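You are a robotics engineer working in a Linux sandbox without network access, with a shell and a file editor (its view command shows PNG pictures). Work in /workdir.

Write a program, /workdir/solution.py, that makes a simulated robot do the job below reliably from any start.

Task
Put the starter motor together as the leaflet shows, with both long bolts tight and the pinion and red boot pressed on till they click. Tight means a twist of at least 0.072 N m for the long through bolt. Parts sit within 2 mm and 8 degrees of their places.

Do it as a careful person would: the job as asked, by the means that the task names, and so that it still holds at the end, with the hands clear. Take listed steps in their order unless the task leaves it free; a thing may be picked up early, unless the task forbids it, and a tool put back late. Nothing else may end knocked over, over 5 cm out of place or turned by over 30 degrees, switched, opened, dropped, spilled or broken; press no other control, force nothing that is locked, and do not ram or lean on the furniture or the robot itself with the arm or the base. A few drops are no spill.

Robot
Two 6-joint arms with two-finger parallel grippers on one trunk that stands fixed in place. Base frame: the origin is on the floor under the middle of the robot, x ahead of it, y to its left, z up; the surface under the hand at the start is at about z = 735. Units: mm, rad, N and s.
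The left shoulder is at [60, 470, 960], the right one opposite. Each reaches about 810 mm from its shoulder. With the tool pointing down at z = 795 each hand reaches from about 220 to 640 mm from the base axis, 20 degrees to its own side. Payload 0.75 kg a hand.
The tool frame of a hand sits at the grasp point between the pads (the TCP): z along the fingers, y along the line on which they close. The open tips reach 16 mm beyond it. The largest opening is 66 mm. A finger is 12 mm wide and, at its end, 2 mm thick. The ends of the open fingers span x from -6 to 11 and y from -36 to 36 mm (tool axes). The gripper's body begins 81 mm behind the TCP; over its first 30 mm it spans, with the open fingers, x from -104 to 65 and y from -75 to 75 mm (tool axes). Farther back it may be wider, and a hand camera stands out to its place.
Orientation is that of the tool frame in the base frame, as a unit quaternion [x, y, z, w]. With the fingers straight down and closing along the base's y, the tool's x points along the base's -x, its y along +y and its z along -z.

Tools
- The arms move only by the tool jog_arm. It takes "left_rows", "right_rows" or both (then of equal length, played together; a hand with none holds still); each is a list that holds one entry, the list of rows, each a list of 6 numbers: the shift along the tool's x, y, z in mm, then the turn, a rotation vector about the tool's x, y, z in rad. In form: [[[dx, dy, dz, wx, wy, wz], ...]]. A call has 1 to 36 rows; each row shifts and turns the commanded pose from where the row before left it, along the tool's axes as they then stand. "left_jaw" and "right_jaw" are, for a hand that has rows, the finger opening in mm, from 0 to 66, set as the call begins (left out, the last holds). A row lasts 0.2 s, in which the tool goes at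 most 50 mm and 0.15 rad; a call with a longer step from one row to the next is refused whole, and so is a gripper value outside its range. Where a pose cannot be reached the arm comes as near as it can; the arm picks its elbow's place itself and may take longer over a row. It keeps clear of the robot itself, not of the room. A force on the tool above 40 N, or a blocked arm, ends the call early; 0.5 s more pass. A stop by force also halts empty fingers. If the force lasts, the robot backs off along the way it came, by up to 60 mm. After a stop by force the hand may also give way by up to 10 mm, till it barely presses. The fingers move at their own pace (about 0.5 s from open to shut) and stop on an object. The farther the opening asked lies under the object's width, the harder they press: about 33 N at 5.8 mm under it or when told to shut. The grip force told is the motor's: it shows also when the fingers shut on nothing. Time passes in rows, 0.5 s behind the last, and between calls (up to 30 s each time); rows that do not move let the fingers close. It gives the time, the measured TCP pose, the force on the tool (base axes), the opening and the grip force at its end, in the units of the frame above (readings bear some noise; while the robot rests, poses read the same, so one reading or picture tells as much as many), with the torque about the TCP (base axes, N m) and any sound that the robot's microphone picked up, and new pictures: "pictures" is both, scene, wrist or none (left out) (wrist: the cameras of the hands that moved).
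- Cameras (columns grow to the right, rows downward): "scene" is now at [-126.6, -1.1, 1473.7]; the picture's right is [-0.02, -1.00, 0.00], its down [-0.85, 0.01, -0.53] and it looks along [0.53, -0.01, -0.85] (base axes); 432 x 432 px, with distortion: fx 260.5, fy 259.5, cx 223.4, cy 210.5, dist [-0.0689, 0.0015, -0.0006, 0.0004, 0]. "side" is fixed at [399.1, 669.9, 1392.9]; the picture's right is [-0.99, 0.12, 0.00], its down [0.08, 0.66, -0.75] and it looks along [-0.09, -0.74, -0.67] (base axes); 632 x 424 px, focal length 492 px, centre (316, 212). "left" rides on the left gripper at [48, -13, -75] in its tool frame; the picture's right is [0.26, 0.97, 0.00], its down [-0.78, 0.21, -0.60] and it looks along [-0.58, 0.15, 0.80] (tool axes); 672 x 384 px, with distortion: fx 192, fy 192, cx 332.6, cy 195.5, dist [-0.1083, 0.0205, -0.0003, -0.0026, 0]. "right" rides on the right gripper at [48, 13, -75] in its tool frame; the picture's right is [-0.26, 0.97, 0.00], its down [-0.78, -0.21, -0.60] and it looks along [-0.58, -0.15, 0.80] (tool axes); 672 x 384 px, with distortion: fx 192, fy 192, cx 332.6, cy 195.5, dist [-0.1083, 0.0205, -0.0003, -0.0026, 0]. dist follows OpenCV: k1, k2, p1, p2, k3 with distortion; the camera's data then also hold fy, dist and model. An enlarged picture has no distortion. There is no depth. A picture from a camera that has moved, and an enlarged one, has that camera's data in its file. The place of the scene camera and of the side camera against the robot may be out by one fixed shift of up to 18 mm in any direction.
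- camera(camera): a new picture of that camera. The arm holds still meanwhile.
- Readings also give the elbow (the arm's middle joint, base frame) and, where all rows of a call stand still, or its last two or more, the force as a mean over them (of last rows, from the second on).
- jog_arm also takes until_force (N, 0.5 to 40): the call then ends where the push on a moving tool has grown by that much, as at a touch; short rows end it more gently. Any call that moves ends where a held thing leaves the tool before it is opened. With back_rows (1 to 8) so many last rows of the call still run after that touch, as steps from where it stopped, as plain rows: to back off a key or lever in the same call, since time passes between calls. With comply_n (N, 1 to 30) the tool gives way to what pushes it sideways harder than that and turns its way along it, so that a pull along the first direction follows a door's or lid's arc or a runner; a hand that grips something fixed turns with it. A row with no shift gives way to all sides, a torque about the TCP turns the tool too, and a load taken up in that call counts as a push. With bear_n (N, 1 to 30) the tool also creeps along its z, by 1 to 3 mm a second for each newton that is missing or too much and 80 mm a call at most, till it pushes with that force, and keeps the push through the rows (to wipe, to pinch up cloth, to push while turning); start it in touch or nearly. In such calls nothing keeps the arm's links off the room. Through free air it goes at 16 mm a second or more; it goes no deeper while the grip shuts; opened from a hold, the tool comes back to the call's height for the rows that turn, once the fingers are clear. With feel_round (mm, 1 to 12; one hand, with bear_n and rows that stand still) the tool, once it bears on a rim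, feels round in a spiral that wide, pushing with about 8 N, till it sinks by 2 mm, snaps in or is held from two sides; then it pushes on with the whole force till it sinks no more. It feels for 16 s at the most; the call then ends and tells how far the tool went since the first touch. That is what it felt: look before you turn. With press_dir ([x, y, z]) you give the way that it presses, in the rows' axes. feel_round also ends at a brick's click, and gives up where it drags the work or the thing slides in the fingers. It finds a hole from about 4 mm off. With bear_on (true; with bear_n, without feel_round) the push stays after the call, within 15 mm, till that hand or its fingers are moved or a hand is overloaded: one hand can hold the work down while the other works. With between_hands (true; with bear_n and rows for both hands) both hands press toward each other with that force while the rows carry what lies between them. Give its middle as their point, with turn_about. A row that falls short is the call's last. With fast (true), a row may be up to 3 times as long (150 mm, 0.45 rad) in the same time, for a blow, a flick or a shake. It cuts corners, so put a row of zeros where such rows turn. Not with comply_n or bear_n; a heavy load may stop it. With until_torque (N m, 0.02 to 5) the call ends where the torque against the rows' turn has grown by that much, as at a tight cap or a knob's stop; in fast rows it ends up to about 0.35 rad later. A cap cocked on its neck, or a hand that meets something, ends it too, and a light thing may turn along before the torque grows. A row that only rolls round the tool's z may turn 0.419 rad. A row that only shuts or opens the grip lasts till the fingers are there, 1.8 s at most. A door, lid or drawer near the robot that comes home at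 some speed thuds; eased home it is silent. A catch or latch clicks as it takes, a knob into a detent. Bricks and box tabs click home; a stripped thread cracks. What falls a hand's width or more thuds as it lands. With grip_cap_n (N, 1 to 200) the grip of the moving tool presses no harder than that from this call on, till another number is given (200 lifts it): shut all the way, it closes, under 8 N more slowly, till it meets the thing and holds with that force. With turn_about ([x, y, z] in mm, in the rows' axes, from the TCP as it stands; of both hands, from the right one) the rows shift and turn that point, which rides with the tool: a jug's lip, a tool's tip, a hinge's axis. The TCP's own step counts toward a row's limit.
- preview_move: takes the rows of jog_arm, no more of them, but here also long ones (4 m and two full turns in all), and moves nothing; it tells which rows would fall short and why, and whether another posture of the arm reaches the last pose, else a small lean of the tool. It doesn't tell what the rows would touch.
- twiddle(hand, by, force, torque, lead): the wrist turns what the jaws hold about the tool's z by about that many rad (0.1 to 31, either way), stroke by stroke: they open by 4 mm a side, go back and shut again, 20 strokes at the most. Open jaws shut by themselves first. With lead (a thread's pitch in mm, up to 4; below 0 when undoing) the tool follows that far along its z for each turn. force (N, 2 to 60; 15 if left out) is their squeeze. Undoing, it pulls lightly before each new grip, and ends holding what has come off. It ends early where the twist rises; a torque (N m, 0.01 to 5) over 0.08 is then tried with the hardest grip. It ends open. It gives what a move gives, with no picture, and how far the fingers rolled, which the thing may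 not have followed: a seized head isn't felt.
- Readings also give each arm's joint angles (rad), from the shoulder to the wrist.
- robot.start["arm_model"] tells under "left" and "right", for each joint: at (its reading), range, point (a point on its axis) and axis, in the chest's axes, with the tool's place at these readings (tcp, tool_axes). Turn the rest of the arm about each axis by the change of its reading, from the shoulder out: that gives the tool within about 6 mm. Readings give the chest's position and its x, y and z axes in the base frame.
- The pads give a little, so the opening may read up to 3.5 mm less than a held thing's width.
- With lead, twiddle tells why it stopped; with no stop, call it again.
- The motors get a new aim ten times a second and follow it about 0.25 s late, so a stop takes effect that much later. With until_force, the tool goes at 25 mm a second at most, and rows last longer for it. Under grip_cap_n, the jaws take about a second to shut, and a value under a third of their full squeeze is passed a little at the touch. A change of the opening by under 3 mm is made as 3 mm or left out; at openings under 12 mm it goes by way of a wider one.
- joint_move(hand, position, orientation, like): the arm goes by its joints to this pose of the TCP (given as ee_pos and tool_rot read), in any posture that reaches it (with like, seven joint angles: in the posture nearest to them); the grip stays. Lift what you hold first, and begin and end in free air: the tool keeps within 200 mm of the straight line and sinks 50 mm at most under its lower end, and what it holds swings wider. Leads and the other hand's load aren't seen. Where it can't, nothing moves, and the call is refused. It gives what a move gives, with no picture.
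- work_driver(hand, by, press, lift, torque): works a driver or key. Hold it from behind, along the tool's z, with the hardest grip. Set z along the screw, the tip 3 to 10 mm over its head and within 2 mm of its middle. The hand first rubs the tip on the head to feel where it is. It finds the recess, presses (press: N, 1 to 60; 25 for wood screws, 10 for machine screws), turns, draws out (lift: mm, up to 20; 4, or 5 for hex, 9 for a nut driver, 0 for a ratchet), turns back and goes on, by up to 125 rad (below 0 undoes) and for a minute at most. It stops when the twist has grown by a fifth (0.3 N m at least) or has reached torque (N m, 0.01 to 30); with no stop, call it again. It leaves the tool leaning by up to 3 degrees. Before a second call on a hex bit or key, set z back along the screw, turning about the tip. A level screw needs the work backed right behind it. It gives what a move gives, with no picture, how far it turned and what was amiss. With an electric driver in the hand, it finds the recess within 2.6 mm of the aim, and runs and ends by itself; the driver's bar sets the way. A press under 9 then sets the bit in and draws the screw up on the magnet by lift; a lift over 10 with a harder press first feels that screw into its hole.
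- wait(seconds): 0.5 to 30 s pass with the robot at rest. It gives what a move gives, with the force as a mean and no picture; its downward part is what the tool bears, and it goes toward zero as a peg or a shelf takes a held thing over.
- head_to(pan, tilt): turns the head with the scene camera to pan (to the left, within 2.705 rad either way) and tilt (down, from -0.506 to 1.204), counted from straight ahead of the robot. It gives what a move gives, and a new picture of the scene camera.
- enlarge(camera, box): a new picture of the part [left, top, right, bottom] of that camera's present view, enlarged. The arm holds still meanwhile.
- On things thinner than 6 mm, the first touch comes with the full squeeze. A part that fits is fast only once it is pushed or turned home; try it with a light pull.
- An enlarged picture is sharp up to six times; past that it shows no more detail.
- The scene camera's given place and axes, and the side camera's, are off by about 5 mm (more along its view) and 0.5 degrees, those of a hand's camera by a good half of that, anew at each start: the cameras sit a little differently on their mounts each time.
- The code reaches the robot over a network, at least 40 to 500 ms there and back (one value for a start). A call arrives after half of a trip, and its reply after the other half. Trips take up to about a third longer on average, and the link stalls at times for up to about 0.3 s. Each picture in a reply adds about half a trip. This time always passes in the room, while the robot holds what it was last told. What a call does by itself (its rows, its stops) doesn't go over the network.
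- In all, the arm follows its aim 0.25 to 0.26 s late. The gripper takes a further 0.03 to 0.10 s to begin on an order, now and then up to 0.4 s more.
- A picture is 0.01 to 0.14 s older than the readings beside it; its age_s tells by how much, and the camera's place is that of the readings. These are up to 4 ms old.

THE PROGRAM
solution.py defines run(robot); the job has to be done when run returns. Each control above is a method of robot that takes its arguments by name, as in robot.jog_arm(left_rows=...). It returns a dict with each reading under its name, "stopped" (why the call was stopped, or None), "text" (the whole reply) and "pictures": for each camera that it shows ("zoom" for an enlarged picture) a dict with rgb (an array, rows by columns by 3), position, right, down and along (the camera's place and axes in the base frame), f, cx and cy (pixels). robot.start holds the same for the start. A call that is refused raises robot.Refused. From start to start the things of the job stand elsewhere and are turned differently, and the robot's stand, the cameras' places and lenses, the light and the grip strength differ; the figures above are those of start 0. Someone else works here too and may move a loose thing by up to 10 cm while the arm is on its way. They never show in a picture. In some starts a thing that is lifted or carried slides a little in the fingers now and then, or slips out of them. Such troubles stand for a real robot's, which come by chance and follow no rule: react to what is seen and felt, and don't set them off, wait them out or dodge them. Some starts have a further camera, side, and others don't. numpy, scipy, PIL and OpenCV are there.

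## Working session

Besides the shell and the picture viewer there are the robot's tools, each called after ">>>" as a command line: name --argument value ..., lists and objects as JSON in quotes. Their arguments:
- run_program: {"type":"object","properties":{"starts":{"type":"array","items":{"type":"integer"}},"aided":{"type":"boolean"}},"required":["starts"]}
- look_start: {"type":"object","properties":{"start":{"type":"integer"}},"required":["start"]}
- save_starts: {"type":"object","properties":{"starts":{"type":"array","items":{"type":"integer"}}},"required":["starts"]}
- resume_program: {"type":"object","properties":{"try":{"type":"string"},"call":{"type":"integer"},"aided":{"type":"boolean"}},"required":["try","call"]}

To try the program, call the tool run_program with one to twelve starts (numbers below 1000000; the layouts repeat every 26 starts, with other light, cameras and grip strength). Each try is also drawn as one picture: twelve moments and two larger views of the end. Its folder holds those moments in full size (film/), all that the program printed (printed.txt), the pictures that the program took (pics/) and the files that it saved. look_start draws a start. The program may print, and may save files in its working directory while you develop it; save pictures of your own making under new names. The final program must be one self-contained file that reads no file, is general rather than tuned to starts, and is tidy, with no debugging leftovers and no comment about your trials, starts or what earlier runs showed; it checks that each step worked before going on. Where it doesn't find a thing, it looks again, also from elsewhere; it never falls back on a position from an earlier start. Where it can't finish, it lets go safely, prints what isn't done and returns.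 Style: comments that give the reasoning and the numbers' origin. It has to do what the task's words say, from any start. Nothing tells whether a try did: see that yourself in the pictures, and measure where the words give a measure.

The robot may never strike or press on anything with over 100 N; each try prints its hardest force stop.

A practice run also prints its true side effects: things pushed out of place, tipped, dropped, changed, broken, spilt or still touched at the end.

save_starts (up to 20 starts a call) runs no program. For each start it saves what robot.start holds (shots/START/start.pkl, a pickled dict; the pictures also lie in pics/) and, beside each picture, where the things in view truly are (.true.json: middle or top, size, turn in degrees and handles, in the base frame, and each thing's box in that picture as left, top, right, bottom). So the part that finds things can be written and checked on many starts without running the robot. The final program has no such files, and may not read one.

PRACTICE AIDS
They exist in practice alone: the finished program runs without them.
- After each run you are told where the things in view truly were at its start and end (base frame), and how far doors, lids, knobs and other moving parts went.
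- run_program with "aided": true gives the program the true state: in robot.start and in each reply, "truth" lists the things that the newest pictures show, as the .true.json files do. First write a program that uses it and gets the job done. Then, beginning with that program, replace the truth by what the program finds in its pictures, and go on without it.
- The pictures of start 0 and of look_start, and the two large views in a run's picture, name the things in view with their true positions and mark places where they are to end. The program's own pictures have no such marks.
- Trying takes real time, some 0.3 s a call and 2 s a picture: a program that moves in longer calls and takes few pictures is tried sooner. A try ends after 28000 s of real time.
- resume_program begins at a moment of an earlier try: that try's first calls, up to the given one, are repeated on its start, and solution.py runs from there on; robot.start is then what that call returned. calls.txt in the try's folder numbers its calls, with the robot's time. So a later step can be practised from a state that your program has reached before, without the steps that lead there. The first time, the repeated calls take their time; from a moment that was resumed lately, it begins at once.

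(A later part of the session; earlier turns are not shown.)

```bash
cd /workdir; cat src/m_fit.py src/n_job.py src/z_run.py
```

```text
# ---------------------------------------------------------------------------
# Putting a part into the motor
# ---------------------------------------------------------------------------

# A soft arm that presses down also slides away from its shoulder. So a part comes down a little short
# of its hole and slides in. For each try: by how much short, and how far to the side (mm).
TRIES = [(1.1, 0), (1.1, 0), (0.3, 0), (1.9, 0), (1.1, 0.6), (1.1, -0.6), (0, 0), (1.1, 0), (2.5, 0), (0.7, 0)]
AWKWARD = 24  # a plan that costs more than this is weighed against a detour
ROUND_THE_RING = (((0, 0, 0.8), 57.2, None),)
# The fingertips press on the gear beside the hub, and on the boot's top: their opening, and their
# height over the seat. Before they click, the pinion stands 0.7 mm proud and the boot 1.8 mm.
PRESS_POINTS = {PINION: (13, 10.9), BOOT: (0, 19.8)}


class Fitter(Handler):
    def guide(self, step):
        return next(p for p in self.fitted if p.kind is step.guide)

    def course(self, step, height):
        """The pose of a step's part at this height over its seat."""
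        guide, seat = self.guide(step), np.array(step.seat, float)
        # The guide's mouth may lie off its ideal place; the armature gives way as the part goes down.
        mouth = (*seat[:2], ARMATURE.height if step.guide is ARMATURE else 0)
        off = apply(guide.in_motor, mouth) - mouth
        share = min(max(height, 0) / step.mouth, 1) if step.guide is ARMATURE else 1
        turn = heading(guide.in_motor) if step.guide is HOLDER else 0
        return self.bracket.T @ pose(seat + off * [share, share, 0] + Z * height) @ spin(turn)

    def aim(self, T):
        """The tool pose that puts the held part at T, or at what counts as T, with the least turn."""
        return self.hold.tool_for(nearest_alike(self.hold.part.kind, T, self.hold.uncanted))

    def height(self, step):
        return apply(inv(self.bracket.T), self.hold.uncanted[:3, 3])[2] - step.seat[2]

    def fetch(self, step, part):
        """Take the part in a grasp that will do for its seat; if need be, it is first laid down another way."""
        for _ in range(5):
            self.locate(part)
            targets = look_alikes(step.kind, self.course(step, step.release))
            wish = targets, step.clear + 9, step.most_lean, step.cant
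            plan = plan_move(self.room, self.arms, part, part.T, *wish)
            detour = (not plan or plan.cost > AWKWARD) and plan_detour(self.room, self.arms, part, *wish)
            if plan and not (detour and detour.cost + EXTRA_MOVE < plan.cost):
                note("plan", step.kind, cost=plan.cost, arm=plan.arm.side, lean=plan.grasp.lean)
                return self.pick(part, plan, step.squeeze)
            if not detour:
                break
            note("detour", step.kind, cost=detour.cost, arm=detour.arm.side, lean=detour.grasp.lean)
            self.pick(part, detour, step.squeeze)
            self.put_down(detour.target)
        raise Trouble(f"there is no way to take hold of the {step.kind.name}")

    def look_again(self, step, height):
        """See both the held part and the place at this height that it has to pass."""
        self.check_hold()
        self.sight_motor(self.hold.arm, self.course(step, height)[:3, 3], self.guide(step))

    def insert(self, step):
        hold, arm = self.hold, self.hold.arm
        self.use(arm)
        hold.cant, above = hold.grasp.cant(step.cant), self.course(step, step.clear + 15)
        self.room.travel(arm, arm.within_reach(hold.tool_for(nearest_alike(step.kind, above, hold.target))), CARRY_MARGIN)
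        self.look_again(step, step.mouth)
        T = self.aim(self.course(step, step.release))
        if not np.isfinite(arm.strain(T)) or leeway(self.room, T, arm.width, self.room.cloud()) < -2:
            raise Trouble(f"the {step.kind.name} sits badly in the fingers")
        arm.go(self.aim(self.course(step, step.clear + 4)))
        if step.cant:
            return self.hover(step)
        outward, level = unit((hold.T[:3, 3] - arm.shoulder) * [1, 1, 0]), step.mouth
        for short, aside in TRIES:
            shift = pose(aside * np.cross(Z, outward) - short * outward)
            arm.go(self.aim(shift @ self.course(step, level + 4.5)))
            self.look_again(step, level)
            arm.settle(self.aim(shift @ self.course(step, level + 3)), hold.in_tool[:3, 3], across=0.5, along=1.3, tries=5)
            note("settled", step.kind, off=gap(shift @ self.course(step, level + 3), hold.T)[:3])
            level = self.lower(step, shift @ self.course(step, level))
            if level < step.inside:
                return
        raise Trouble(f"the {step.kind.name} does not go in")

    def lower(self, step, first):
        """Go down by way of the pose `first`, in short moves that keep the push under 8 N,
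        until the part goes no farther. Returns the height reached."""
        arm = self.hold.arm
        way = arm.line(self.aim(first))
        while True:
            height = self.height(step)
            arm.follow(way + arm.line(self.aim(self.course(step, max(height - 6.5, -3))), *way[-1:]), free=False)
            way = []
            note("lower", step.kind, h=self.height(step), off=gap(self.course(step, self.height(step)), self.hold.T)[:2], F=arm.force)
            if self.height(step) > height - 0.8 or self.height(step) < 1:
                return self.height(step)

    def hover(self, step):
        """A finger inside the ring cannot pass the spigot: the ring is let go just above it."""
        hold, arm = self.hold, self.hold.arm
        for height in (step.mouth + 30, step.mouth + 7):
            arm.go(self.aim(self.course(step, height)))
            self.look_again(step, step.mouth)
        spigot = apply(self.bracket.T, BRACKET.cloud)
        for height in np.arange(step.mouth + 0.5, step.mouth + 7, 0.5):
            T = self.aim(self.course(step, height))
            if self.room.clearance(T, fingers(arm.width), spigot) > 1.5:
                break
        arm.settle(T, apply(hold.in_tool, hold.grasp.point), across=0.4, along=0.7, tries=10)
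        note("settled", step.kind, off=gap(self.course(step, height), hold.uncanted)[:3], h=height)

    def centre_ring(self, step, ring):
        """A ring that hangs on the spigot lies off centre: the fingers close round it to just its width."""
        seat, cloud = self.course(step, 0), self.room.cloud([ring])
        off = unit((ring.centre - seat[:3, 3]) * [1, 1, 0])
        choices = [(arm.strain(seat @ g.T) + 25 * ((seat @ g.T)[:3, 1] @ np.cross(Z, off)) ** 2 + g.lean / 5, arm, g)
                   for g in grasps(RING, ROUND_THE_RING) if g.lean <= 36 for arm in self.arms]
        for cost, arm, grasp in sorted(choices, key=lambda choice: choice[0]):
            if np.isfinite(cost) and leeway(self.room, up(1) @ seat @ grasp.T, 65, cloud) >= 0:
                self.use(arm)
                self.room.travel(arm, up(100) @ seat @ grasp.T, jaw=65)
                for height in (20, 5):
                    self.sight_motor(arm, ring.centre)
                    arm.go(up(height) @ self.course(step, 0) @ grasp.T)
                arm.settle(self.course(step, 0) @ grasp.T, Z * TIP, across=0.6, along=0.5, tries=8)
                note("centre", RING, off=gap(self.course(step, 0) @ grasp.T, arm.tool), lean=grasp.lean, cost=cost)
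                for opening in (grasp.width, 65):
                    arm.set_jaw(opening)
                return self.room.lift_clear(arm)
        raise Trouble("there is no way to get at the seal ring")

    def touch_top(self, step, part):
        """Set an arm's fingertips on a part that has to be pressed, and return the arm."""
        opening, level = PRESS_POINTS[step.kind]
        cloud, top = self.room.cloud([part]), pose(self.course(step, level)[:3, 3])
        # The hand leans a little, so that it is the tips' lower corner that bears, 1 mm off the axis.
        leans = [(tilt, pose(axes=hand_axes(yaw * DEG, tilt * DEG)) @ pose((-TIP_MIDDLE - 4 * np.sign(tilt), 0, -TIP)))
                 for yaw in range(0, 360, 15) for tilt in range(-37, 40, 5) if abs(tilt) > 2]
        choices = [(arm.strain(top @ T) + (tilt / 8) ** 2, arm, T) for tilt, T in leans for arm in self.arms]
        for cost, arm, T in sorted(choices, key=lambda choice: choice[0]):
            if np.isfinite(cost) and leeway(self.room, up(-2) @ top @ T, opening, cloud) > 1:
                break
        else:
            raise Trouble(f"there is no way to get at the {step.kind.name}")
        note("plan", step.kind, cost=cost, arm=arm.side, lean=math.acos(-T[2, 2]) / DEG)
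        self.use(arm)
        self.room.travel(arm, up(14) @ top @ T, margin=12, jaw=opening)
        for height in (6, 2):
            self.sight_motor(arm, top[:3, 3], self.guide(step))
            top = pose(self.course(step, level)[:3, 3])
            arm.go(up(height) @ top @ T)
        arm.settle(up(2) @ top @ T, Z * TIP, across=0.6, along=1, tries=8)
        for _ in range(4):
            height = arm.tool[2, 3]
            arm.go(up(height - 4 - (top @ T)[2, 3]) @ top @ T, free=False)
            note("touch", step.kind, off=gap(top @ T, arm.tool), F=arm.force)
            if arm.tool[2, 3] > height - 1:
                break
        return arm

    @property
    def clicks(self):
        return sum(arm.clicks for arm in self.arms)

    def press_home(self, step, part, clicks):
        """Press harder and harder until more than so many clicks have been heard. The joints' friction
        yields slowly, so the last pushes are held longer; the robot stops the very last one itself."""
        if self.clicks == clicks:
            arm = self.touch_top(step, part)
            for push, rows in ((14, 4), (20, 6), (25, 6), (29, 8), (32, 10), (35, 30), (38, 30), (48, 6)):
                arm.bear(push, rows)
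                note("press", step.kind, push=push, F=arm.force)
                if self.clicks > clicks:
                    break
            arm.bear(0)
            self.room.lift_clear(arm)
        if self.clicks == clicks:
            raise Trouble(f"the {step.kind.name} does not click")
        if not self.inspect(step, part):
            raise Trouble(f"the {step.kind.name} is not in its place")

    def inspect(self, step, part):
        """Whether a part has gone home; a second look, from elsewhere, has the last word.
        If it has not, it keeps the pose in which it is seen, or None."""
        kind, left = step.kind, part.T
        for yaw in (0, 60):
            part.T = nearest_alike(kind, self.course(step, 0), left)
            top = apply(part.T, Z * kind.height)
            near = [arm for arm in self.arms if not yaw and np.linalg.norm(arm.tool[:3, 3] - top) < 70]
            arm = near[0] if near else self.look_at(top, 45, yaw)
            self.sight_motor(arm, part.centre)
            part.T = seated = nearest_alike(kind, self.course(step, 0), left)
            view, others = arm.look(self.frame(part, seated, 9)), self.surroundings(part)
            # If its guide holds it sideways, its place in the picture tells its height.
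            home = fit_edges(kind.solids, seated, [view], [0.4, 0.4, 2, 0.015, 0.015, 0.05], others, 8)
            cocked = [nudge(seated, 0.14 * np.r_[Z * kind.radius, rot(Z * a * DEG) @ X]) for a in range(0, 360, 60)]
            guesses = [left] + cocked + [up(h) @ seated for h in (0, step.inside, step.mouth)]
            free = match(kind.solids, guesses, view, 5, [2, 2, 2, 0.06, 0.06, 0.06], others, 4, 5.5)
            off, free_off = gap(seated, home.T), gap(seated, free.T)
            note("inspect", kind, view, home, off=off, free=free_off, free_share=free.share)
            elsewhere = np.abs(free_off[:3]).max() > 2 or np.linalg.norm(free_off[3:]) > 5 * DEG
            proud = off[2] > (3.5 if kind in PRESS_POINTS else 1.8)
            if home.share > SEEN - 0.03 and not proud and not (elsewhere and free.share > home.share + 0.08):
                found = inv(self.bracket.T) @ home.T
                part.T, part.in_motor = home.T, pose([*found[:2, 3], step.seat[2]]) @ spin(heading(found))
                return True
        part.T = free.T if free.share > SEEN else None
        return False


# ---------------------------------------------------------------------------
# Turning the bolts with the fingers
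# ---------------------------------------------------------------------------

EAR_TOP = 75.0  # the height of the cover's ears, on which the bolts' heads come down
BOLT_SEAT = EAR_TOP - 69.8  # the height of a bolt's foot then
HEAD_ROOM = 16  # the opening with which the fingers pass round a head, clear of the cover's boss
LEAD = 0.8 / (2 * math.pi)  # of an M5 thread, mm per rad
WOUND_BACK = -2.8  # rad; the wrist rolls by 3.05 either way


class Stroke(NamedTuple):
    off_axis: float  # how far from the wrist's axis the head is held
    height: float  # of the fingertips over the ear
    least_width: float  # a grip that reads less is too high on the head
    angle: float
    pace: float  # rad a row
    push: float  # N; without it the motor turns along with the bolt
    twist: float = 0  # N m at which the stroke ends


# The fingertips end 1.5 mm behind the wrist's axis: a head that is held near that axis can be spun
# a long way. A bolt that runs free takes under 0.02 N m.
SPIN = Stroke(1.2, 1.3, 7.0, -2 * WOUND_BACK, 0.3, 14, 0.04)
TEST = Stroke(2.5, 0.6, 7.65, 0.8, 0.04, 14, 0.04)
# The twist grows by 0.076 N m a rad, so a bolt is tight 0.95 rad past its seat. Fingers that squeeze
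# with 33 N slip at about 0.09 N m; while they slip slowly, the bolt creeps on by 0.005 N m a stroke.
WRING = Stroke(3, 0.6, 7.65, 0.72, 0.01, 26)
TIGHT, TWIST_PER_N, CREEP = 0.072, 0.09 / 33, 0.005


class Seat:
    """A hand's place over a bolt: the tool's axes, and the ear's height as the hand has come to know it."""

    def __init__(self, bolt, arm, axes, level):
        self.bolt, self.arm, self.axes, self.level, self.squeeze = bolt, arm, axes, level, 0


class Bolter(Fitter):
    def ear(self, bolt):
        return self.bracket.T @ pose((*bolt.in_motor[:2, 3], EAR_TOP))

    def sight_ear(self, bolt, views, level=None):
        """Where a bolt's ear is, from the motor's top alone. One view tells
        its height poorly, so that is then given as `level`."""
        top, ear = [p for p in self.fitted if p.kind in (COVER, BOLT)], self.ear(bolt)
        solids = [Placed(solid, inv(ear) @ p.T) for p in top for solid in p.kind.solids]
        ear[2, 3] = level or ear[2, 3]
        fit = fit_edges(solids, ear, views, [2, 2, 0.1 if level else 2, 0.01, 0.01, 0.02], self.room.bodies(top, ear[:3, 3]), 8)
        self.place_motor(fit.T @ inv(self.ear(bolt)) @ self.bracket.T)
        note("ear", BOLT, views[-1], z=bolt.in_motor[2, 3], top=fit.share, change=gap(ear, fit.T))
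        return fit.T[:3, 3]

    def reach_over(self, bolt):
        """Bring the arm that stands upright most easily over a bolt, and wind its wrist back;
        on the way it sees the ear from three sides."""
        place = self.ear(bolt)[:3, 3]
        spots = [(arm, tilt, hand_axes(math.atan2(*(place - arm.shoulder)[1::-1]), tilt * DEG))
                 for arm in self.arms for tilt in range(0, 10, 2)]
        arm, _, axes = min(spots, key=lambda s: min(s[0].strain(pose(place, s[2]) @ up(-TIP)), 1e3) + 10 * s[1])
        self.use(arm)
        self.room.travel(arm, arm.within_reach(up(36) @ pose(place, axes) @ up(-TIP)), jaw=HEAD_ROOM)
        self.sight_motor(arm, place)
        arm.go(arm.within_reach(up(15) @ pose(self.ear(bolt)[:3, 3], axes) @ up(-TIP)))
        views = []
        for angle in (1.4, -0.7, WOUND_BACK):
            arm.roll(angle - arm.rolled)
            views.append(arm.look(ball(self.ear(bolt)[:3, 3], 36)))
        return Seat(bolt, arm, axes @ rot(Z * WOUND_BACK), self.sight_ear(bolt, views)[2])

    def take_head(self, seat, stroke):
        arm, bolt, level = seat.arm, seat.bolt, seat.level
        for _ in range(6):
            view = self.sight_motor(arm, self.ear(bolt)[:3, 3])
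            ear = np.r_[self.sight_ear(bolt, [view], level)[:2], seat.level]
            T = pose(ear, seat.axes) @ pose((-stroke.off_axis, 0, -TIP - stroke.height))
            arm.settle(T, Z * TIP, across=0.6, along=0.45, tries=12)
            arm.set_jaw(0, rows=1, grip_cap_n=200)
            note("nip", BOLT, miss=apply(inv(T), apply(arm.tool, Z * TIP)) - Z * TIP, width=arm.width, h=seat.level - level)
            if stroke.least_width < arm.width < 9.5:
                seat.squeeze = arm.squeeze
                return
            # A wider grip is on the ear.
            seat.level += 0.5 if arm.width > 9.5 else -0.3
            arm.set_jaw(HEAD_ROOM, rows=1)
            arm.go(up(2) @ T)
        raise Trouble("the fingers miss the bolt's head")

    def turn(self, seat, stroke):
        """One stroke with a fresh grip. Returns why it ended early, or None."""
        arm, bolt = seat.arm, seat.bolt
        self.take_head(seat, stroke)
        arm.bear(stroke.push, 2)
        ended, start = None, arm.rolled
        try:
            arm.roll(stroke.angle, stroke.pace, **({"until_torque": stroke.twist} if stroke.twist else {}))
        except Stopped as stop:
            ended = "held" if "torque" in str(stop) else "slipped"
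        bolt.in_motor[2, 3] = max(bolt.in_motor[2, 3] - (arm.rolled - start) * LEAD, BOLT_SEAT)
        note("stroke", BOLT, twist=stroke.twist, ended=ended, turned=arm.rolled - start, F=arm.force, width=arm.width, y=bolt.in_motor[1, 3])
        arm.bear(0, 2)
        arm.set_jaw(HEAD_ROOM, rows=1)
        arm.roll(WOUND_BACK - arm.rolled)
        return ended

    def run_down(self, seat):
        """Spin a bolt down till it resists, some seven strokes."""
        if not any(self.turn(seat, SPIN) for _ in range(12)):
            raise Trouble("a bolt does not come down on its seat")

    def draw_on(self, bolt):
        seat = self.reach_over(bolt)
        self.run_down(seat)
        self.room.lift_clear(seat.arm)

    def make_tight(self, bolt):
        """Wring a seated bolt to a third over the mark, for longer the weaker the grip. It then
        has to hold against the mark, or against nearly as much as a weak grip can give."""
        seat = self.reach_over(bolt)
        for _ in range(3):
            self.run_down(seat)
            if self.turn(seat, TEST) != "held":
                continue
            slips_at = TWIST_PER_N * seat.squeeze
            for _ in range(1 + max(math.ceil((4 / 3 * TIGHT - slips_at) / CREEP), 1)):
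                self.turn(seat, WRING)
            proof = TEST._replace(angle=0.3, pace=0.02, twist=round(min(TIGHT, 0.8 * slips_at), 3))
            for _ in range(3):
                if self.turn(seat, proof) == "held":
                    return self.room.lift_clear(seat.arm)
                self.turn(seat, WRING)
        raise Trouble("a bolt does not get tight")


# ---------------------------------------------------------------------------
# The whole job
# ---------------------------------------------------------------------------

EASY_STRETCH = 570  # mm from shoulder to wrist; beyond it an upright hand comes to rest 2 mm off in height


class Job(Bolter):
    def stretch(self, T):
        """How far an arm has to stretch to turn the farther bolt of a motor at T."""
        wrists = apply(T, [(0, y, EAR_TOP + HAND_LENGTH - TIP) for y in (-EAR, EAR)])
        return max(min(np.linalg.norm(wrist - arm.shoulder) for arm in self.arms) for wrist in wrists)

    def set_bracket(self):
        """A bracket that stands too far off for that is set up to 40 mm nearer."""
        bracket = self.bracket
        if bracket.in_motor is not None and self.stretch(bracket.T) < EASY_STRETCH:
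            return
        bracket.in_motor = None
        self.locate(bracket)
        if self.home is None:
            self.home, cloud = upright(bracket.T), self.room.cloud([bracket])[:, :2]
            spots = [pose(rot(Z * a * DEG) @ X * d) @ self.home for a in range(120, 241, 15) for d in (10, 20, 30, 40)]
            # Hands work within some 85 mm of the motor's axis.
            spot = min(spots, key=lambda T: self.stretch(T) + max(85 - np.linalg.norm(cloud - T[:2, 3], axis=1).min(), 0))
            plan = plan_move(self.room, self.arms, bracket, bracket.T, [spot])
            if plan:
                note("plan", BRACKET, cost=plan.cost, arm=plan.arm.side, lean=plan.grasp.lean)
                self.pick(bracket, plan, 200)
                self.put_down(spot)
                self.locate(bracket)
        bracket.T, bracket.in_motor = upright(bracket.T), np.eye(4)

    def on_motor(self, T):
        return T is not None and np.linalg.norm((T - self.bracket.T)[:2, 3]) < 52

    def fit_part(self, step, part):
        for _ in range(4):
            if not self.hold and self.on_motor(part.T):
                if self.inspect(step, part):
                    return
                if part.kind is RING and part.T is not None:
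                    self.centre_ring(step, part)
                    continue
            if not self.hold:
                self.fetch(step, part)
            self.insert(step)
            self.let_go()
        raise Trouble(f"the {step.kind.name} does not sit in its place")

    def recover(self, trouble, put_back):
        """After a mishap: take the hands up out of the parts, and see what is still held."""
        hold = self.hold
        if hold:
            hold.arm.set_jaw(0)
            if not hold.grasp.holds(hold.arm.width):
                hold.part.T = hold.T if hold.part is not self.bracket and self.on_motor(hold.T) else None
                hold.arm.hold = None
        for arm in self.arms:
            if arm.tool[2, 3] < BOARD_Z + 150:
                if not arm.hold:
                    arm.set_jaw(min(arm.width + 8, 66), grip_cap_n=200)
                self.room.lift_clear(arm)
        if isinstance(trouble, Lost):
            self.find_motor()
        if self.hold and (put_back or hold.part is self.bracket):
            T = hold.source
            if hold.part is not self.bracket and self.on_motor(T):
                T = pose(free_spots(self.room, hold.part, T[:3, 3])[0]) @ spin(heading(T))
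            try:
                self.put_down(T)
            except Trouble:
                self.let_go()

    def persist(self, action, *arguments):
        """Do it, and after a mishap do it again; at every second one, what is held is put back and taken anew."""
        last = None
        for attempt in range(7):
            try:
                if last:
                    self.recover(last, attempt % 2 == 0)
                return action(*arguments)
            except Trouble as trouble:
                print(f"Setback: {trouble}.")
                note("trouble", None, why=str(trouble))
                last = trouble
        raise last

    def tighten(self):
        """The first bolt is only run down at first, so that the cover is drawn on evenly."""
        first, second = (p for p in self.fitted if p.kind is BOLT)
        # The bolts have lined the cover up.
        for part in (self.guide(STEPS[9]), first, second):
            x, y, z = part.in_motor[:3, 3]
            part.in_motor = pose((0, round(y / EAR) * EAR, z))
        for action, bolt in ((self.draw_on, first), (self.make_tight, second), (self.make_tight, first)):
            self.persist(action, bolt)

    def carry_out(self, step):
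        loose = [p for p in self.room.parts if p.kind is step.kind and p.in_motor is None]
        part, clicks = min(loose, key=lambda p: np.inf if p.T is None else -p.centre[1]), self.clicks
        self.persist(self.fit_part, step, part)
        if step.kind in PRESS_POINTS:
            self.persist(self.press_home, step, part, clicks)

    def tasks(self):
        """The job in the leaflet's order: (what is done, how)."""
        yield "finding the parts", self.get_ready
        yield "setting the end bracket", functools.partial(self.persist, self.set_bracket)
        for step in STEPS:
            if step.kind is PINION:
                yield "tightening the bolts", self.tighten
            yield f"fitting the {step.kind.name}", functools.partial(self.carry_out, step)

    def stand_back(self):
        """Put down what is still held, and take both hands away."""
        for action in (lambda: self.recover(None, True), lambda: self.use(None)):
            try:
                action()
            except Trouble as trouble:
                print(f"The hands may not be clear: {trouble}.")


def run(robot):
    job = Job(robot)
    tasks = list(job.tasks())
    for index, (_, action) in enumerate(tasks):
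        try:
            action()
        except (Trouble, robot.Refused) as trouble:
            print(f"Stopped, since {trouble}. Not done: {', '.join(what for what, _ in tasks[index:])}.")
            break
    else:
        print("The starter motor is put together.")
    job.stand_back()
```

```bash
cd /workdir; cat src/a_geom.py src/b_shapes.py src/c_view.py src/d_hand.py
```

```text
import functools
import itertools
import math
from typing import NamedTuple

import cv2
import numpy as np
from scipy.optimize import least_squares
from scipy.spatial import ConvexHull
from scipy.spatial.transform import Rotation

# ---------------------------------------------------------------------------
# Poses: 4 x 4 matrices, lengths in mm
# ---------------------------------------------------------------------------

X, Y, Z = np.eye(3)
DEG = math.pi / 180


def unit(v):
    v = np.asarray(v, float)
    return v / (np.linalg.norm(v, axis=-1, keepdims=True) + 1e-12)


def rot(vector):
    return cv2.Rodrigues(np.asarray(vector, float))[0]


def rotvec(matrix):
    return Rotation.from_matrix(matrix).as_rotvec()


def pose(position=(0, 0, 0), axes=np.eye(3)):
    T = np.eye(4)
    T[:3, :3] = axes
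    T[:3, 3] = position
    return T


def inv(T):
    return pose(-T[:3, :3].T @ T[:3, 3], T[:3, :3].T)


def apply(T, points):
    return np.asarray(points, float) @ T[:3, :3].T + T[:3, 3]


def spin(angle):
    return pose(axes=rot(Z * angle))


def up(height):
    return pose(Z * height)


def nudge(T, step):
    """T shifted by step[:3] and turned about its own origin by step[3:]."""
    return pose(T[:3, 3] + step[:3], rot(step[3:]) @ T[:3, :3])


def gap(A, B):
    """The step that takes A to B."""
    return np.r_[B[:3, 3] - A[:3, 3], rotvec(B[:3, :3] @ A[:3, :3].T)]


def angle_between(a, b):
    return math.atan2(np.linalg.norm(np.cross(a, b)), np.dot(a, b))


def align(a, b):
    """The least rotation that takes direction a to direction b."""
    axis = np.cross(a, b)
    if np.linalg.norm(axis) < 1e-9:
        axis = np.cross(a, X if abs(a[0]) < 0.9 else Y)
    return rot(unit(axis) * angle_between(a, b))


def wrap(angle, period=2 * math.pi):
    return (angle + period / 2) % period - period / 2


def heading(T):
    return math.atan2(T[1, 0], T[0, 0])


# ---------------------------------------------------------------------------
# Solid models: they tell which edges a camera sees
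# ---------------------------------------------------------------------------

class Lathe:
    """A solid of revolution about local z. The profile is a list of (r, z)
    corners; a third entry 0 marks a corner that shows no sharp edge."""

    def __init__(self, profile, at=(0, 0)):
        self.at = np.array([at[0], at[1], 0.0])
        self.corners = np.array([(*c, 1)[:3] for c in profile], float)
        self.start = self.corners[:, :2]
        self.span = np.roll(self.start, -1, 0) - self.start
        real = self.start[:, 0] + self.start[:, 0] + self.span[:, 0] > 0
        self.start, self.span = self.start[real], self.span[real]
        r, z = self.corners[:, 0].max(), self.corners[:, 1]
        self.bounds = self.at + list(itertools.product((-r, r), (-r, r), (z.min(), z.max())))

    def edges(self, eye, pitch):
        """Points and tangents on the corner circles and the outlines of the walls."""
        points, tangents = [], []
        for r, z, sharp in self.corners:
            if sharp and r > 0:
                n = max(10, int(2 * math.pi * r / pitch))
                a = (np.arange(n) + 0.5) * 2 * math.pi / n
                points.append(np.c_[r * np.cos(a), r * np.sin(a), np.full(n, z)])
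                tangents.append(np.c_[-np.sin(a), np.cos(a), np.zeros(n)])
        e = eye - self.at
        for (r, z), (dr, dz) in zip(self.start, self.span):
            if abs(dz) < 1.1:
                continue
            c = (r + (e[2] - z) * dr / dz) / (math.hypot(e[0], e[1]) + 1e-9)
            if abs(c) < 0.97:
                n = max(2, int(math.hypot(dr, dz) / pitch))
                s = (np.arange(n) + 0.5) / n
                for a in math.atan2(e[1], e[0]) + np.array([-1, 1]) * math.acos(c):
                    out = np.array([math.cos(a), math.sin(a), 0])
                    points.append(np.outer(r + s * dr, out) + np.outer(z + s * dz, Z))
                    tangents.append(np.tile(unit(dr * out + dz * Z), (n, 1)))
        if not points:
            return np.zeros((0, 3)), np.zeros((0, 3))
        return np.vstack(points) + self.at, np.vstack(tangents)

    def hit(self, eye, rays):
        """For each ray eye + t * ray, the first t > 0 on the surface, else inf."""
        e = eye - self.at
        (r, z), (dr, dz) = self.start.T, self.span.T
        rr = (rays[:, :2] ** 2).sum(1)[:, None]
        er = (rays[:, :2] @ e[:2])[:, None]
        ee = e[:2] @ e[:2]
        rz = rays[:, 2:] + 1e-12
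        flat = np.abs(dz) < 1e-9
        t = (z[flat] - e[2]) / rz
        s = (np.sqrt(np.maximum(ee + 2 * er * t + rr * t * t, 0)) - r[flat]) / dr[flat]
        found = [np.where((s >= 0) & (s <= 1) & (t > 0), t, np.inf)]
        r, z, dz, slope = r[~flat], z[~flat], dz[~flat], dr[~flat] / dz[~flat]
        r0, r1 = r + slope * (e[2] - z), slope * rz
        a, b, c = rr - r1 * r1 + 1e-12, er - r0 * r1, ee - r0 * r0
        square = b * b - a * c
        root = np.sqrt(np.maximum(square, 0))
        for t in ((-b - root) / a, (-b + root) / a):
            s = (e[2] + t * rz - z) / dz
            found.append(np.where((square > 0) & (s >= 0) & (s <= 1) & (t > 0), t, np.inf))
        return np.hstack(found).min(1)

    def cloud(self, pitch):
        """Points all over the surface."""
        rings = []
        for start, span in zip(self.start, self.span):
            n = math.ceil(np.linalg.norm(span) / pitch)
            for r, z in start + np.outer(np.arange(n + 1) / max(n, 1), span):
                a = np.linspace(0, 2 * math.pi, math.ceil(2 * math.pi * r / pitch) + 1, endpoint=False)
                rings.append(np.c_[r * np.cos(a), r * np.sin(a), np.full(len(a), z)])
        return np.vstack(rings) + self.at


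class Hull:
    """A convex solid, given by its corners."""

    def __init__(self, corners, drawn=True):
        hull = ConvexHull(np.asarray(corners, float))
        self.corners, self.bounds, self.faces = hull.points, hull.points, hull.simplices
        self.planes = np.unique(hull.equations.round(5), axis=0)
        self.lines, self.creases = [], []  # sharp edges; blunt ones, which only show in outline
        for i, near in enumerate(hull.neighbors if drawn else []):
            for k, j in enumerate(near):
                line, planes = hull.points[np.delete(hull.simplices[i], k)], hull.equations[[i, j]]
                if i < j and planes[0, :3] @ planes[1, :3] < 0.68:
                    self.lines.append(line)
                elif i < j and planes[0, :3] @ planes[1, :3] < 0.999:
                    self.creases.append((line, planes))

    def edges(self, eye, pitch):
        points, tangents = [np.zeros((0, 3))], [np.zeros((0, 3))]
        for a, b in self.lines + [line for line, planes in self.creases if np.prod(planes @ [*eye, 1]) < 0]:
            n = max(1, int(np.linalg.norm(b - a) / pitch))
            points.append(a + np.outer((np.arange(n) + 0.5) / n, b - a))
            tangents.append(np.tile(unit(b - a), (n, 1)))
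        return np.vstack(points), np.vstack(tangents)

    def hit(self, eye, rays):
        rate = rays @ self.planes[:, :3].T + 1e-12
        t = -(self.planes[:, :3] @ eye + self.planes[:, 3]) / rate
        enter = np.where(rate < 0, t, -np.inf).max(1)
        leave = np.where(rate > 0, t, np.inf).min(1)
        return np.where((enter < leave) & (enter > 0), enter, np.inf)

    def cloud(self, pitch):
        points = []
        for a, b, c in self.corners[self.faces]:
            n = math.ceil(max(np.linalg.norm([a - b, b - c, c - a], axis=1)) / pitch)
            i, j = np.triu_indices(n + 1)
            points.append(a + np.outer(i / n, b - a) + np.outer((n - j) / n, c - a))
        return np.vstack(points)

    def distance(self, points):
        """How far the points lie outside (a little too small off the corners)."""
        return (points @ self.planes[:, :3].T + self.planes[:, 3]).max(1)


class Placed:
    """A solid at the pose T, so that several parts can be fitted as one body. T may also squash it."""

    def __init__(self, solid, T):
        self.solid, self.T, self.back = solid, T, np.linalg.inv(T)

    def edges(self, eye, pitch):
        points, tangents = self.solid.edges(apply(self.back, eye), pitch)
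        return apply(self.T, points), tangents @ self.T[:3, :3].T

    def hit(self, eye, rays):
        return self.solid.hit(apply(self.back, eye), rays @ self.back[:3, :3].T)


def prism(outline, z0, z1, drawn=True):
    return Hull([(x, y, z) for x, y in outline for z in (z0, z1)], drawn)


def box(x0, x1, y0, y1, z0, z1, drawn=True):
    return prism([(x0, y0), (x1, y0), (x1, y1), (x0, y1)], z0, z1, drawn)


def circle(r, z, at=(0, 0)):
    """A mark or shallow hole: only its outline counts."""
    return Lathe([(r, z - 0.01), (r + 0.01, z, 0), (r, z, 0)], at)


def surface(solids, pitch=2.5):
    points = np.vstack([solid.cloud(pitch) for solid in solids])
    return points[np.unique((points / (0.5 * pitch)).round(), axis=0, return_index=True)[1]]


def depth_along(bodies, eye, rays):
    """First hit of each ray on any of the bodies: (solids, pose) pairs."""
    t = np.full(len(rays), np.inf)
    for solids, T in bodies:
        local_eye, local_rays = apply(inv(T), eye), rays @ T[:3, :3]
        for solid in solids:
            t = np.minimum(t, solid.hit(local_eye, local_rays))
    return t


def visible_edges(solids, T, view, pitch, others=()):
    """The edge points and tangents (model frame) of a body that the view shows."""
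    eye = apply(inv(T), view.eye)
    points, tangents = map(np.vstack, zip(*(s.edges(eye, pitch) for s in solids)))
    world = apply(T, points)
    keep = view.shows(world, 3)
    points, tangents, world = points[keep], tangents[keep], world[keep]
    rays = world - view.eye
    reach = np.linalg.norm(rays, axis=1)
    # A ray that grazes a round wall meets it a little before the outline: try
    # a ray 0.12 mm to either side, and take the point if either gets there.
    side = unit(np.cross(rays, tangents @ T[:3, :3].T))
    own = [depth_along([(solids, T)], view.eye, rays + k * 0.12 * side) for k in (-1, 1)]
    keep = np.maximum(*own) > 1 - 0.3 / reach
    # What other bodies hide is known less well, so keep 0.8 mm from their outlines.
    others = [*others, *view.near]
    if others:
        for k in (-1, 1):
            keep[keep] = depth_along(others, view.eye, (rays + k * 0.8 * side)[keep]) > 1 - 1.0 / reach[keep]
    return points[keep], tangents[keep]


# ---------------------------------------------------------------------------
# Pictures, and fitting a model's edges to them
# ---------------------------------------------------------------------------

def camera_pose(picture):
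    axes = np.c_[picture["right"], picture["down"], picture["along"]]
    return pose(picture["position"], Rotation.from_matrix(axes).as_matrix())


class View:
    """A picture and the pose T of the camera that took it."""

    def __init__(self, picture, T=None):
        self.rgb = picture["rgb"]
        self.height, self.width = self.rgb.shape[:2]
        self.f = np.array([picture["f"], picture.get("fy", picture["f"])], float)
        self.centre = np.array([picture["cx"], picture["cy"]], float)
        self.dist = picture.get("dist")
        self.T = camera_pose(picture) if T is None else T
        self.near = []  # the bodies that ride with the camera and hide things from it
        self._slopes = {}

    @property
    def eye(self):
        return self.T[:3, 3]

    @property
    def matrix(self):
        return np.array([[self.f[0], 0, self.centre[0]], [0, self.f[1], self.centre[1]], [0, 0, 1]])

    def reduced(self, factor):
        """The same view with fewer pixels."""
        rgb = cv2.resize(self.rgb, None, fx=factor, fy=factor, interpolation=cv2.INTER_AREA)
        (f, fy), (cx, cy) = self.f * factor, (self.centre + 0.5) * factor - 0.5
        view = View({"rgb": rgb, "f": f, "fy": fy, "cx": cx, "cy": cy, "dist": self.dist}, self.T)
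        view.near = self.near
        return view

    def project(self, points):
        local = (np.asarray(points, float) - self.eye) @ self.T[:3, :3]
        xy = local[..., :2] / np.maximum(local[..., 2:], 1e-3)
        if self.dist is not None:
            k1, k2, p1, p2, k3 = self.dist
            x, y = xy[..., 0], xy[..., 1]
            r2 = np.minimum(x * x + y * y, 6.0)
            g = 1 + r2 * (k1 + r2 * (k2 + r2 * k3))
            xy = np.stack([x * g + 2 * p1 * x * y + p2 * (r2 + 2 * x * x),
                           y * g + p1 * (r2 + 2 * y * y) + 2 * p2 * x * y], -1)
        return xy * self.f + self.centre

    def rays(self, pixels):
        xy = (np.asarray(pixels, float).reshape(-1, 2) - self.centre) / self.f
        if self.dist is not None:
            xy = cv2.undistortPoints(xy[:, None], np.eye(3), np.asarray(self.dist, float))[:, 0]
        return unit(np.c_[xy, np.ones(len(xy))] @ self.T[:3, :3].T)

    def at_height(self, pixels, z):
        rays = self.rays(pixels)
        return self.eye + rays * (z - self.eye[2]) / rays[:, 2:]

    def mask(self, body, others=()):
        """The pixels that show this body."""
        solids, T = body
        corners = self.project(apply(T, np.vstack([solid.bounds for solid in solids])))
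        low, high = (np.clip(c, 0, [self.width, self.height]).astype(int) for c in (corners.min(0), corners.max(0) + 1))
        pixels = np.stack(np.meshgrid(*map(np.arange, low, high)), -1).reshape(-1, 2)
        rays = self.rays(pixels)
        seen = pixels[depth_along([body], self.eye, rays) < depth_along(others, self.eye, rays)]
        mask = np.zeros((self.height, self.width), bool)
        mask[seen[:, 1], seen[:, 0]] = True
        return mask

    def shows(self, points, margin=0):
        u, v = np.moveaxis(self.project(points), -1, 0)
        ahead = (np.asarray(points, float) - self.eye) @ self.T[:3, 2] > 5
        return ahead & (u >= margin) & (v >= margin) & (u < self.width - 1 - margin) & (v < self.height - 1 - margin)

    def scale(self, point):
        """Pixels per mm at a point."""
        return self.f[0] / max((point - self.eye) @ self.T[:3, 2], 5.0)

    def slopes(self, blur):
        """The colour gradient as a tensor (xx, xy, yy). It is taken against the level midway between
        an edge's two sides, so that neither its size nor its place depends on the light. Colour
        counts double, since shading and wood grain change brightness more than hue."""
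        if blur not in self._slopes:
            image, window = cv2.GaussianBlur(self.rgb.astype(np.float32), (0, 0), blur), np.ones((int(8 * blur) + 1,) * 2)
            level = cv2.blur((cv2.dilate(image, window) + cv2.erode(image, window)) / 2 + 25, (3, 3))
            gx, gy = (cv2.Scharr(image, cv2.CV_32F, *d) * (blur / 32) / level for d in ((1, 0), (0, 1)))
            gx, gy = (2 * g - g.mean(2, keepdims=True) for g in (gx, gy))
            self._slopes[blur] = np.dstack([(gx * gx).mean(2), (gx * gy).mean(2), (gy * gy).mean(2)])
        return self._slopes[blur]

    def strength(self, pixels, normals, blur):
        """How much the picture changes across edges with these normals, less
        what it changes along them. pixels: (edges, trials, 2)."""
        pixels = pixels.astype(np.float32)
        t = cv2.remap(self.slopes(blur), pixels[..., 0], pixels[..., 1], cv2.INTER_LINEAR)
        nx, ny = normals[:, :1].astype(np.float32), normals[:, 1:].astype(np.float32)
        across = t[..., 0] * nx * nx + 2 * t[..., 1] * nx * ny + t[..., 2] * ny * ny
        along = t[..., 0] + t[..., 2] - across
        return np.sqrt(np.maximum(across - 4 * along, 0))


# A step of some 7 % in brightness gives this strength; grain stays well under it.
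EDGE_LEVEL = 0.025
# A model laid on the wrong thing finds about this share of its edges.
CHANCE = 0.2


def edge_pixels(view, T, points, tangents):
    world = apply(T, points)
    pixels = view.project(world)
    run = unit(view.project(world + 0.05 * tangents @ T[:3, :3].T) - pixels)
    return pixels, np.c_[-run[:, 1], run[:, 0]]


def saturate(strength):
    return strength ** 2 / (strength ** 2 + EDGE_LEVEL ** 2)


def nearest_edges(view, pixels, normals, reach, blur):
    """For each edge point: the offset along its normal to the likeliest edge
    in the picture within about `reach` pixels, and a weight for it."""
    offsets = np.arange(-math.ceil(2.5 * reach + 1), math.ceil(2.5 * reach + 1) + 0.1, 0.5)
    s = view.strength(pixels[:, None] + offsets[None, :, None] * normals[:, None], normals, blur)
    left, mid, right = s[:, :-2], s[:, 1:-1], s[:, 2:]
    peak = (mid > left) & (mid >= right)
    where = offsets[1:-1] + 0.25 * (left - right) / np.minimum(left - 2 * mid + right, -1e-9) * peak
    weight = peak * saturate(mid) * np.exp(-0.5 * (where / reach) ** 2)
    total = weight.sum(1) + 1e-9
    return (weight * where).sum(1) / total, total / (total + 0.3)


def best_shift(view, pixels, normals, radius, step, blur):
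    """The shift of the whole outline that lays it best on edges, and its score."""
    ticks = np.arange(-math.ceil(radius / step), math.ceil(radius / step) + 1) * step
    shifts = np.stack(np.meshgrid(ticks, ticks), -1).reshape(-1, 2)
    shifts = shifts[np.linalg.norm(shifts, axis=1) <= radius + step / 2][:32000]
    score = saturate(view.strength(pixels[:, None] + shifts[None], normals, blur)).mean(0)
    return shifts[score.argmax()], score.max()


def pixel_jacobian(view, world, normals, pivot):
    """How far each edge point moves along its normal for each part of a step."""
    base = view.project(world)
    gradient = np.stack([((view.project(world + 0.01 * d) - base) * normals).sum(1) for d in (X, Y, Z)], 1) / 0.01
    return np.hstack([gradient, np.cross(world - pivot, gradient)])


class Fit(NamedTuple):
    T: np.ndarray
    share: float  # of the model's visible edges, found in the picture
    length: float  # of those edges, in pixels
    covariance: np.ndarray

    @property
    def evidence(self):
        """Edges found count for the pose, edges missed against it."""
        return (self.share - CHANCE) * self.length


def fit_edges(solids, T, views, spread, others=(), start=4.0, anchor=None):
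    """Refine the pose T of a body on the edges in the views. spread: how far
    (3 mm, 3 rad, along the world's axes) the pose may lie from the anchor; start: how many pixels."""
    anchor = T if anchor is None else anchor
    prior = np.diag(1 / np.square(spread)) if np.ndim(spread) == 1 else np.linalg.inv(spread)
    reaches = [r for r in (12.0, 8.0, 5.5, 4.0, 2.8, 2.0, 1.4, 1.0) if r <= start] + [0.8]
    for stage, reach in enumerate(reaches):
        if stage % 3 == 0:
            edges = [visible_edges(solids, T, v, 3 / v.scale(T[:3, 3]), others) for v in views]
        for _ in range(2):
            H, g, found = prior.copy(), prior @ gap(T, anchor), np.zeros(0)
            for view, (points, tangents) in zip(views, edges):
                if len(points) < 8:
                    continue
                pixels, normals = edge_pixels(view, T, points, tangents)
                offset, weight = nearest_edges(view, pixels, normals, reach, 1.0 if reach < 3 else 2.0)
                J = pixel_jacobian(view, apply(T, points), normals, T[:3, 3])
                # Neighbouring points err together, so each counts as if 1.5 px unsure.
                w = weight / max(1.5, reach) ** 2
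                H += J.T @ (J * w[:, None])
                g += J.T @ (w * offset)
                found = np.r_[found, weight]
            T = nudge(T, np.linalg.solve(H, g))
    return Fit(T, found.sum() / max(len(found), 1), 3 * len(found), np.linalg.inv(H))


def slide_to_edges(solids, T, view, radius, others=()):
    """Move T across the line of sight, by up to radius mm, to where its edges fit best."""
    scale = view.scale(T[:3, 3])
    points, tangents = visible_edges(solids, T, view, 5 / scale, others)
    if len(points) < 8:
        return T, -np.inf
    every = max(1, len(points) // 250)
    pixels, normals = edge_pixels(view, T, points[::every], tangents[::every])
    step = max(1.5, radius * scale / 30)
    shift, score = best_shift(view, pixels, normals, radius * scale, step, 2.0 if step < 3 else 3.0)
    centre = apply(T, points.mean(0))
    old, new = view.rays([view.project(centre), view.project(centre) + shift])
    return nudge(T, np.r_[(new - old) * np.linalg.norm(centre - view.eye), 0, 0, 0]), (score - 1.5 * CHANCE) * len(points)


def match(solids, guesses, view, doubt, spread, others, keep=2, start=8):
    """The best fit that comes of these guesses, each up to `doubt` mm off across the view."""
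    slid = sorted((slide_to_edges(solids, T, view, doubt, others) for T in guesses), key=lambda s: -s[1])
    best = max((fit_edges(solids, T, [view], spread, others, start) for T, _ in slid[:keep]), key=lambda fit: fit.evidence)
    return fit_edges(solids, best.T, [view], spread, others, 2)


# ---------------------------------------------------------------------------
# The hand's shape in the tool frame, measured on pictures of it
# ---------------------------------------------------------------------------

TIP = 16.0  # the fingertips' z
TIP_MIDDLE = 3.5  # the x of the middle of their 10 mm edge
# Cross sections of a finger: z, x from and to, y from and to (outward from the tip's inner face).
FINGER_SECTIONS = [(TIP, -1.5, 8.5, -0.12, 1.65), (-4, -8.5, 12.43, 1.84, 10.54), (-26, -17, 17.5, 3.9, 20),
                   (-33, -20, 22, 4.6, 23), (-45, -26, 30, 5.5, 27), (-56, -23, 24, 4, 27), (-78, -21, 21, 3, 26)]
PALM = [box(-25, 23, -77, 77, -110, -77, False),  # the rail that the fingers run on
        box(20, 69, -26, 26, -102, -67, False),  # the camera
        box(-108, -20, -28, 28, -155, -81, False),  # an empty camera mount
        box(-38, 38, -42, 42, -240, -105, False)]  # motors and wrist


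@functools.lru_cache(maxsize=64)
def finger_pair(opening):
    solids = []
    for side in (-1, 1):
        for first, last in ((0, 1), (1, 2), (2, 6)):
            corners = [(x, side * (opening / 2 + y), z) for z, x0, x1, y0, y1 in FINGER_SECTIONS[first:last + 1]
                       for x in (x1, x0) for y in (y0, y1)]
            solids.append(Hull(corners, False))
            if first == 0:
                # The edges near the tip that the hand's camera sees.
                solids[-1].lines = [solids[-1].corners[[a, b]] for a, b in ((0, 2), (0, 1), (2, 6), (1, 5), (0, 4))]
    return solids


def fingers(opening):
    return finger_pair(round(opening, 1))


def hand_axes(yaw, tilt, roll=0.0):
    """Tool axes with the fingers down and the camera looking along yaw; tilt
    leans the fingers toward yaw, roll leans them sideways."""
    return rot(Z * yaw) @ rot(-Y * tilt) @ rot(X * roll) @ np.diag([-1.0, 1.0, -1.0])
```

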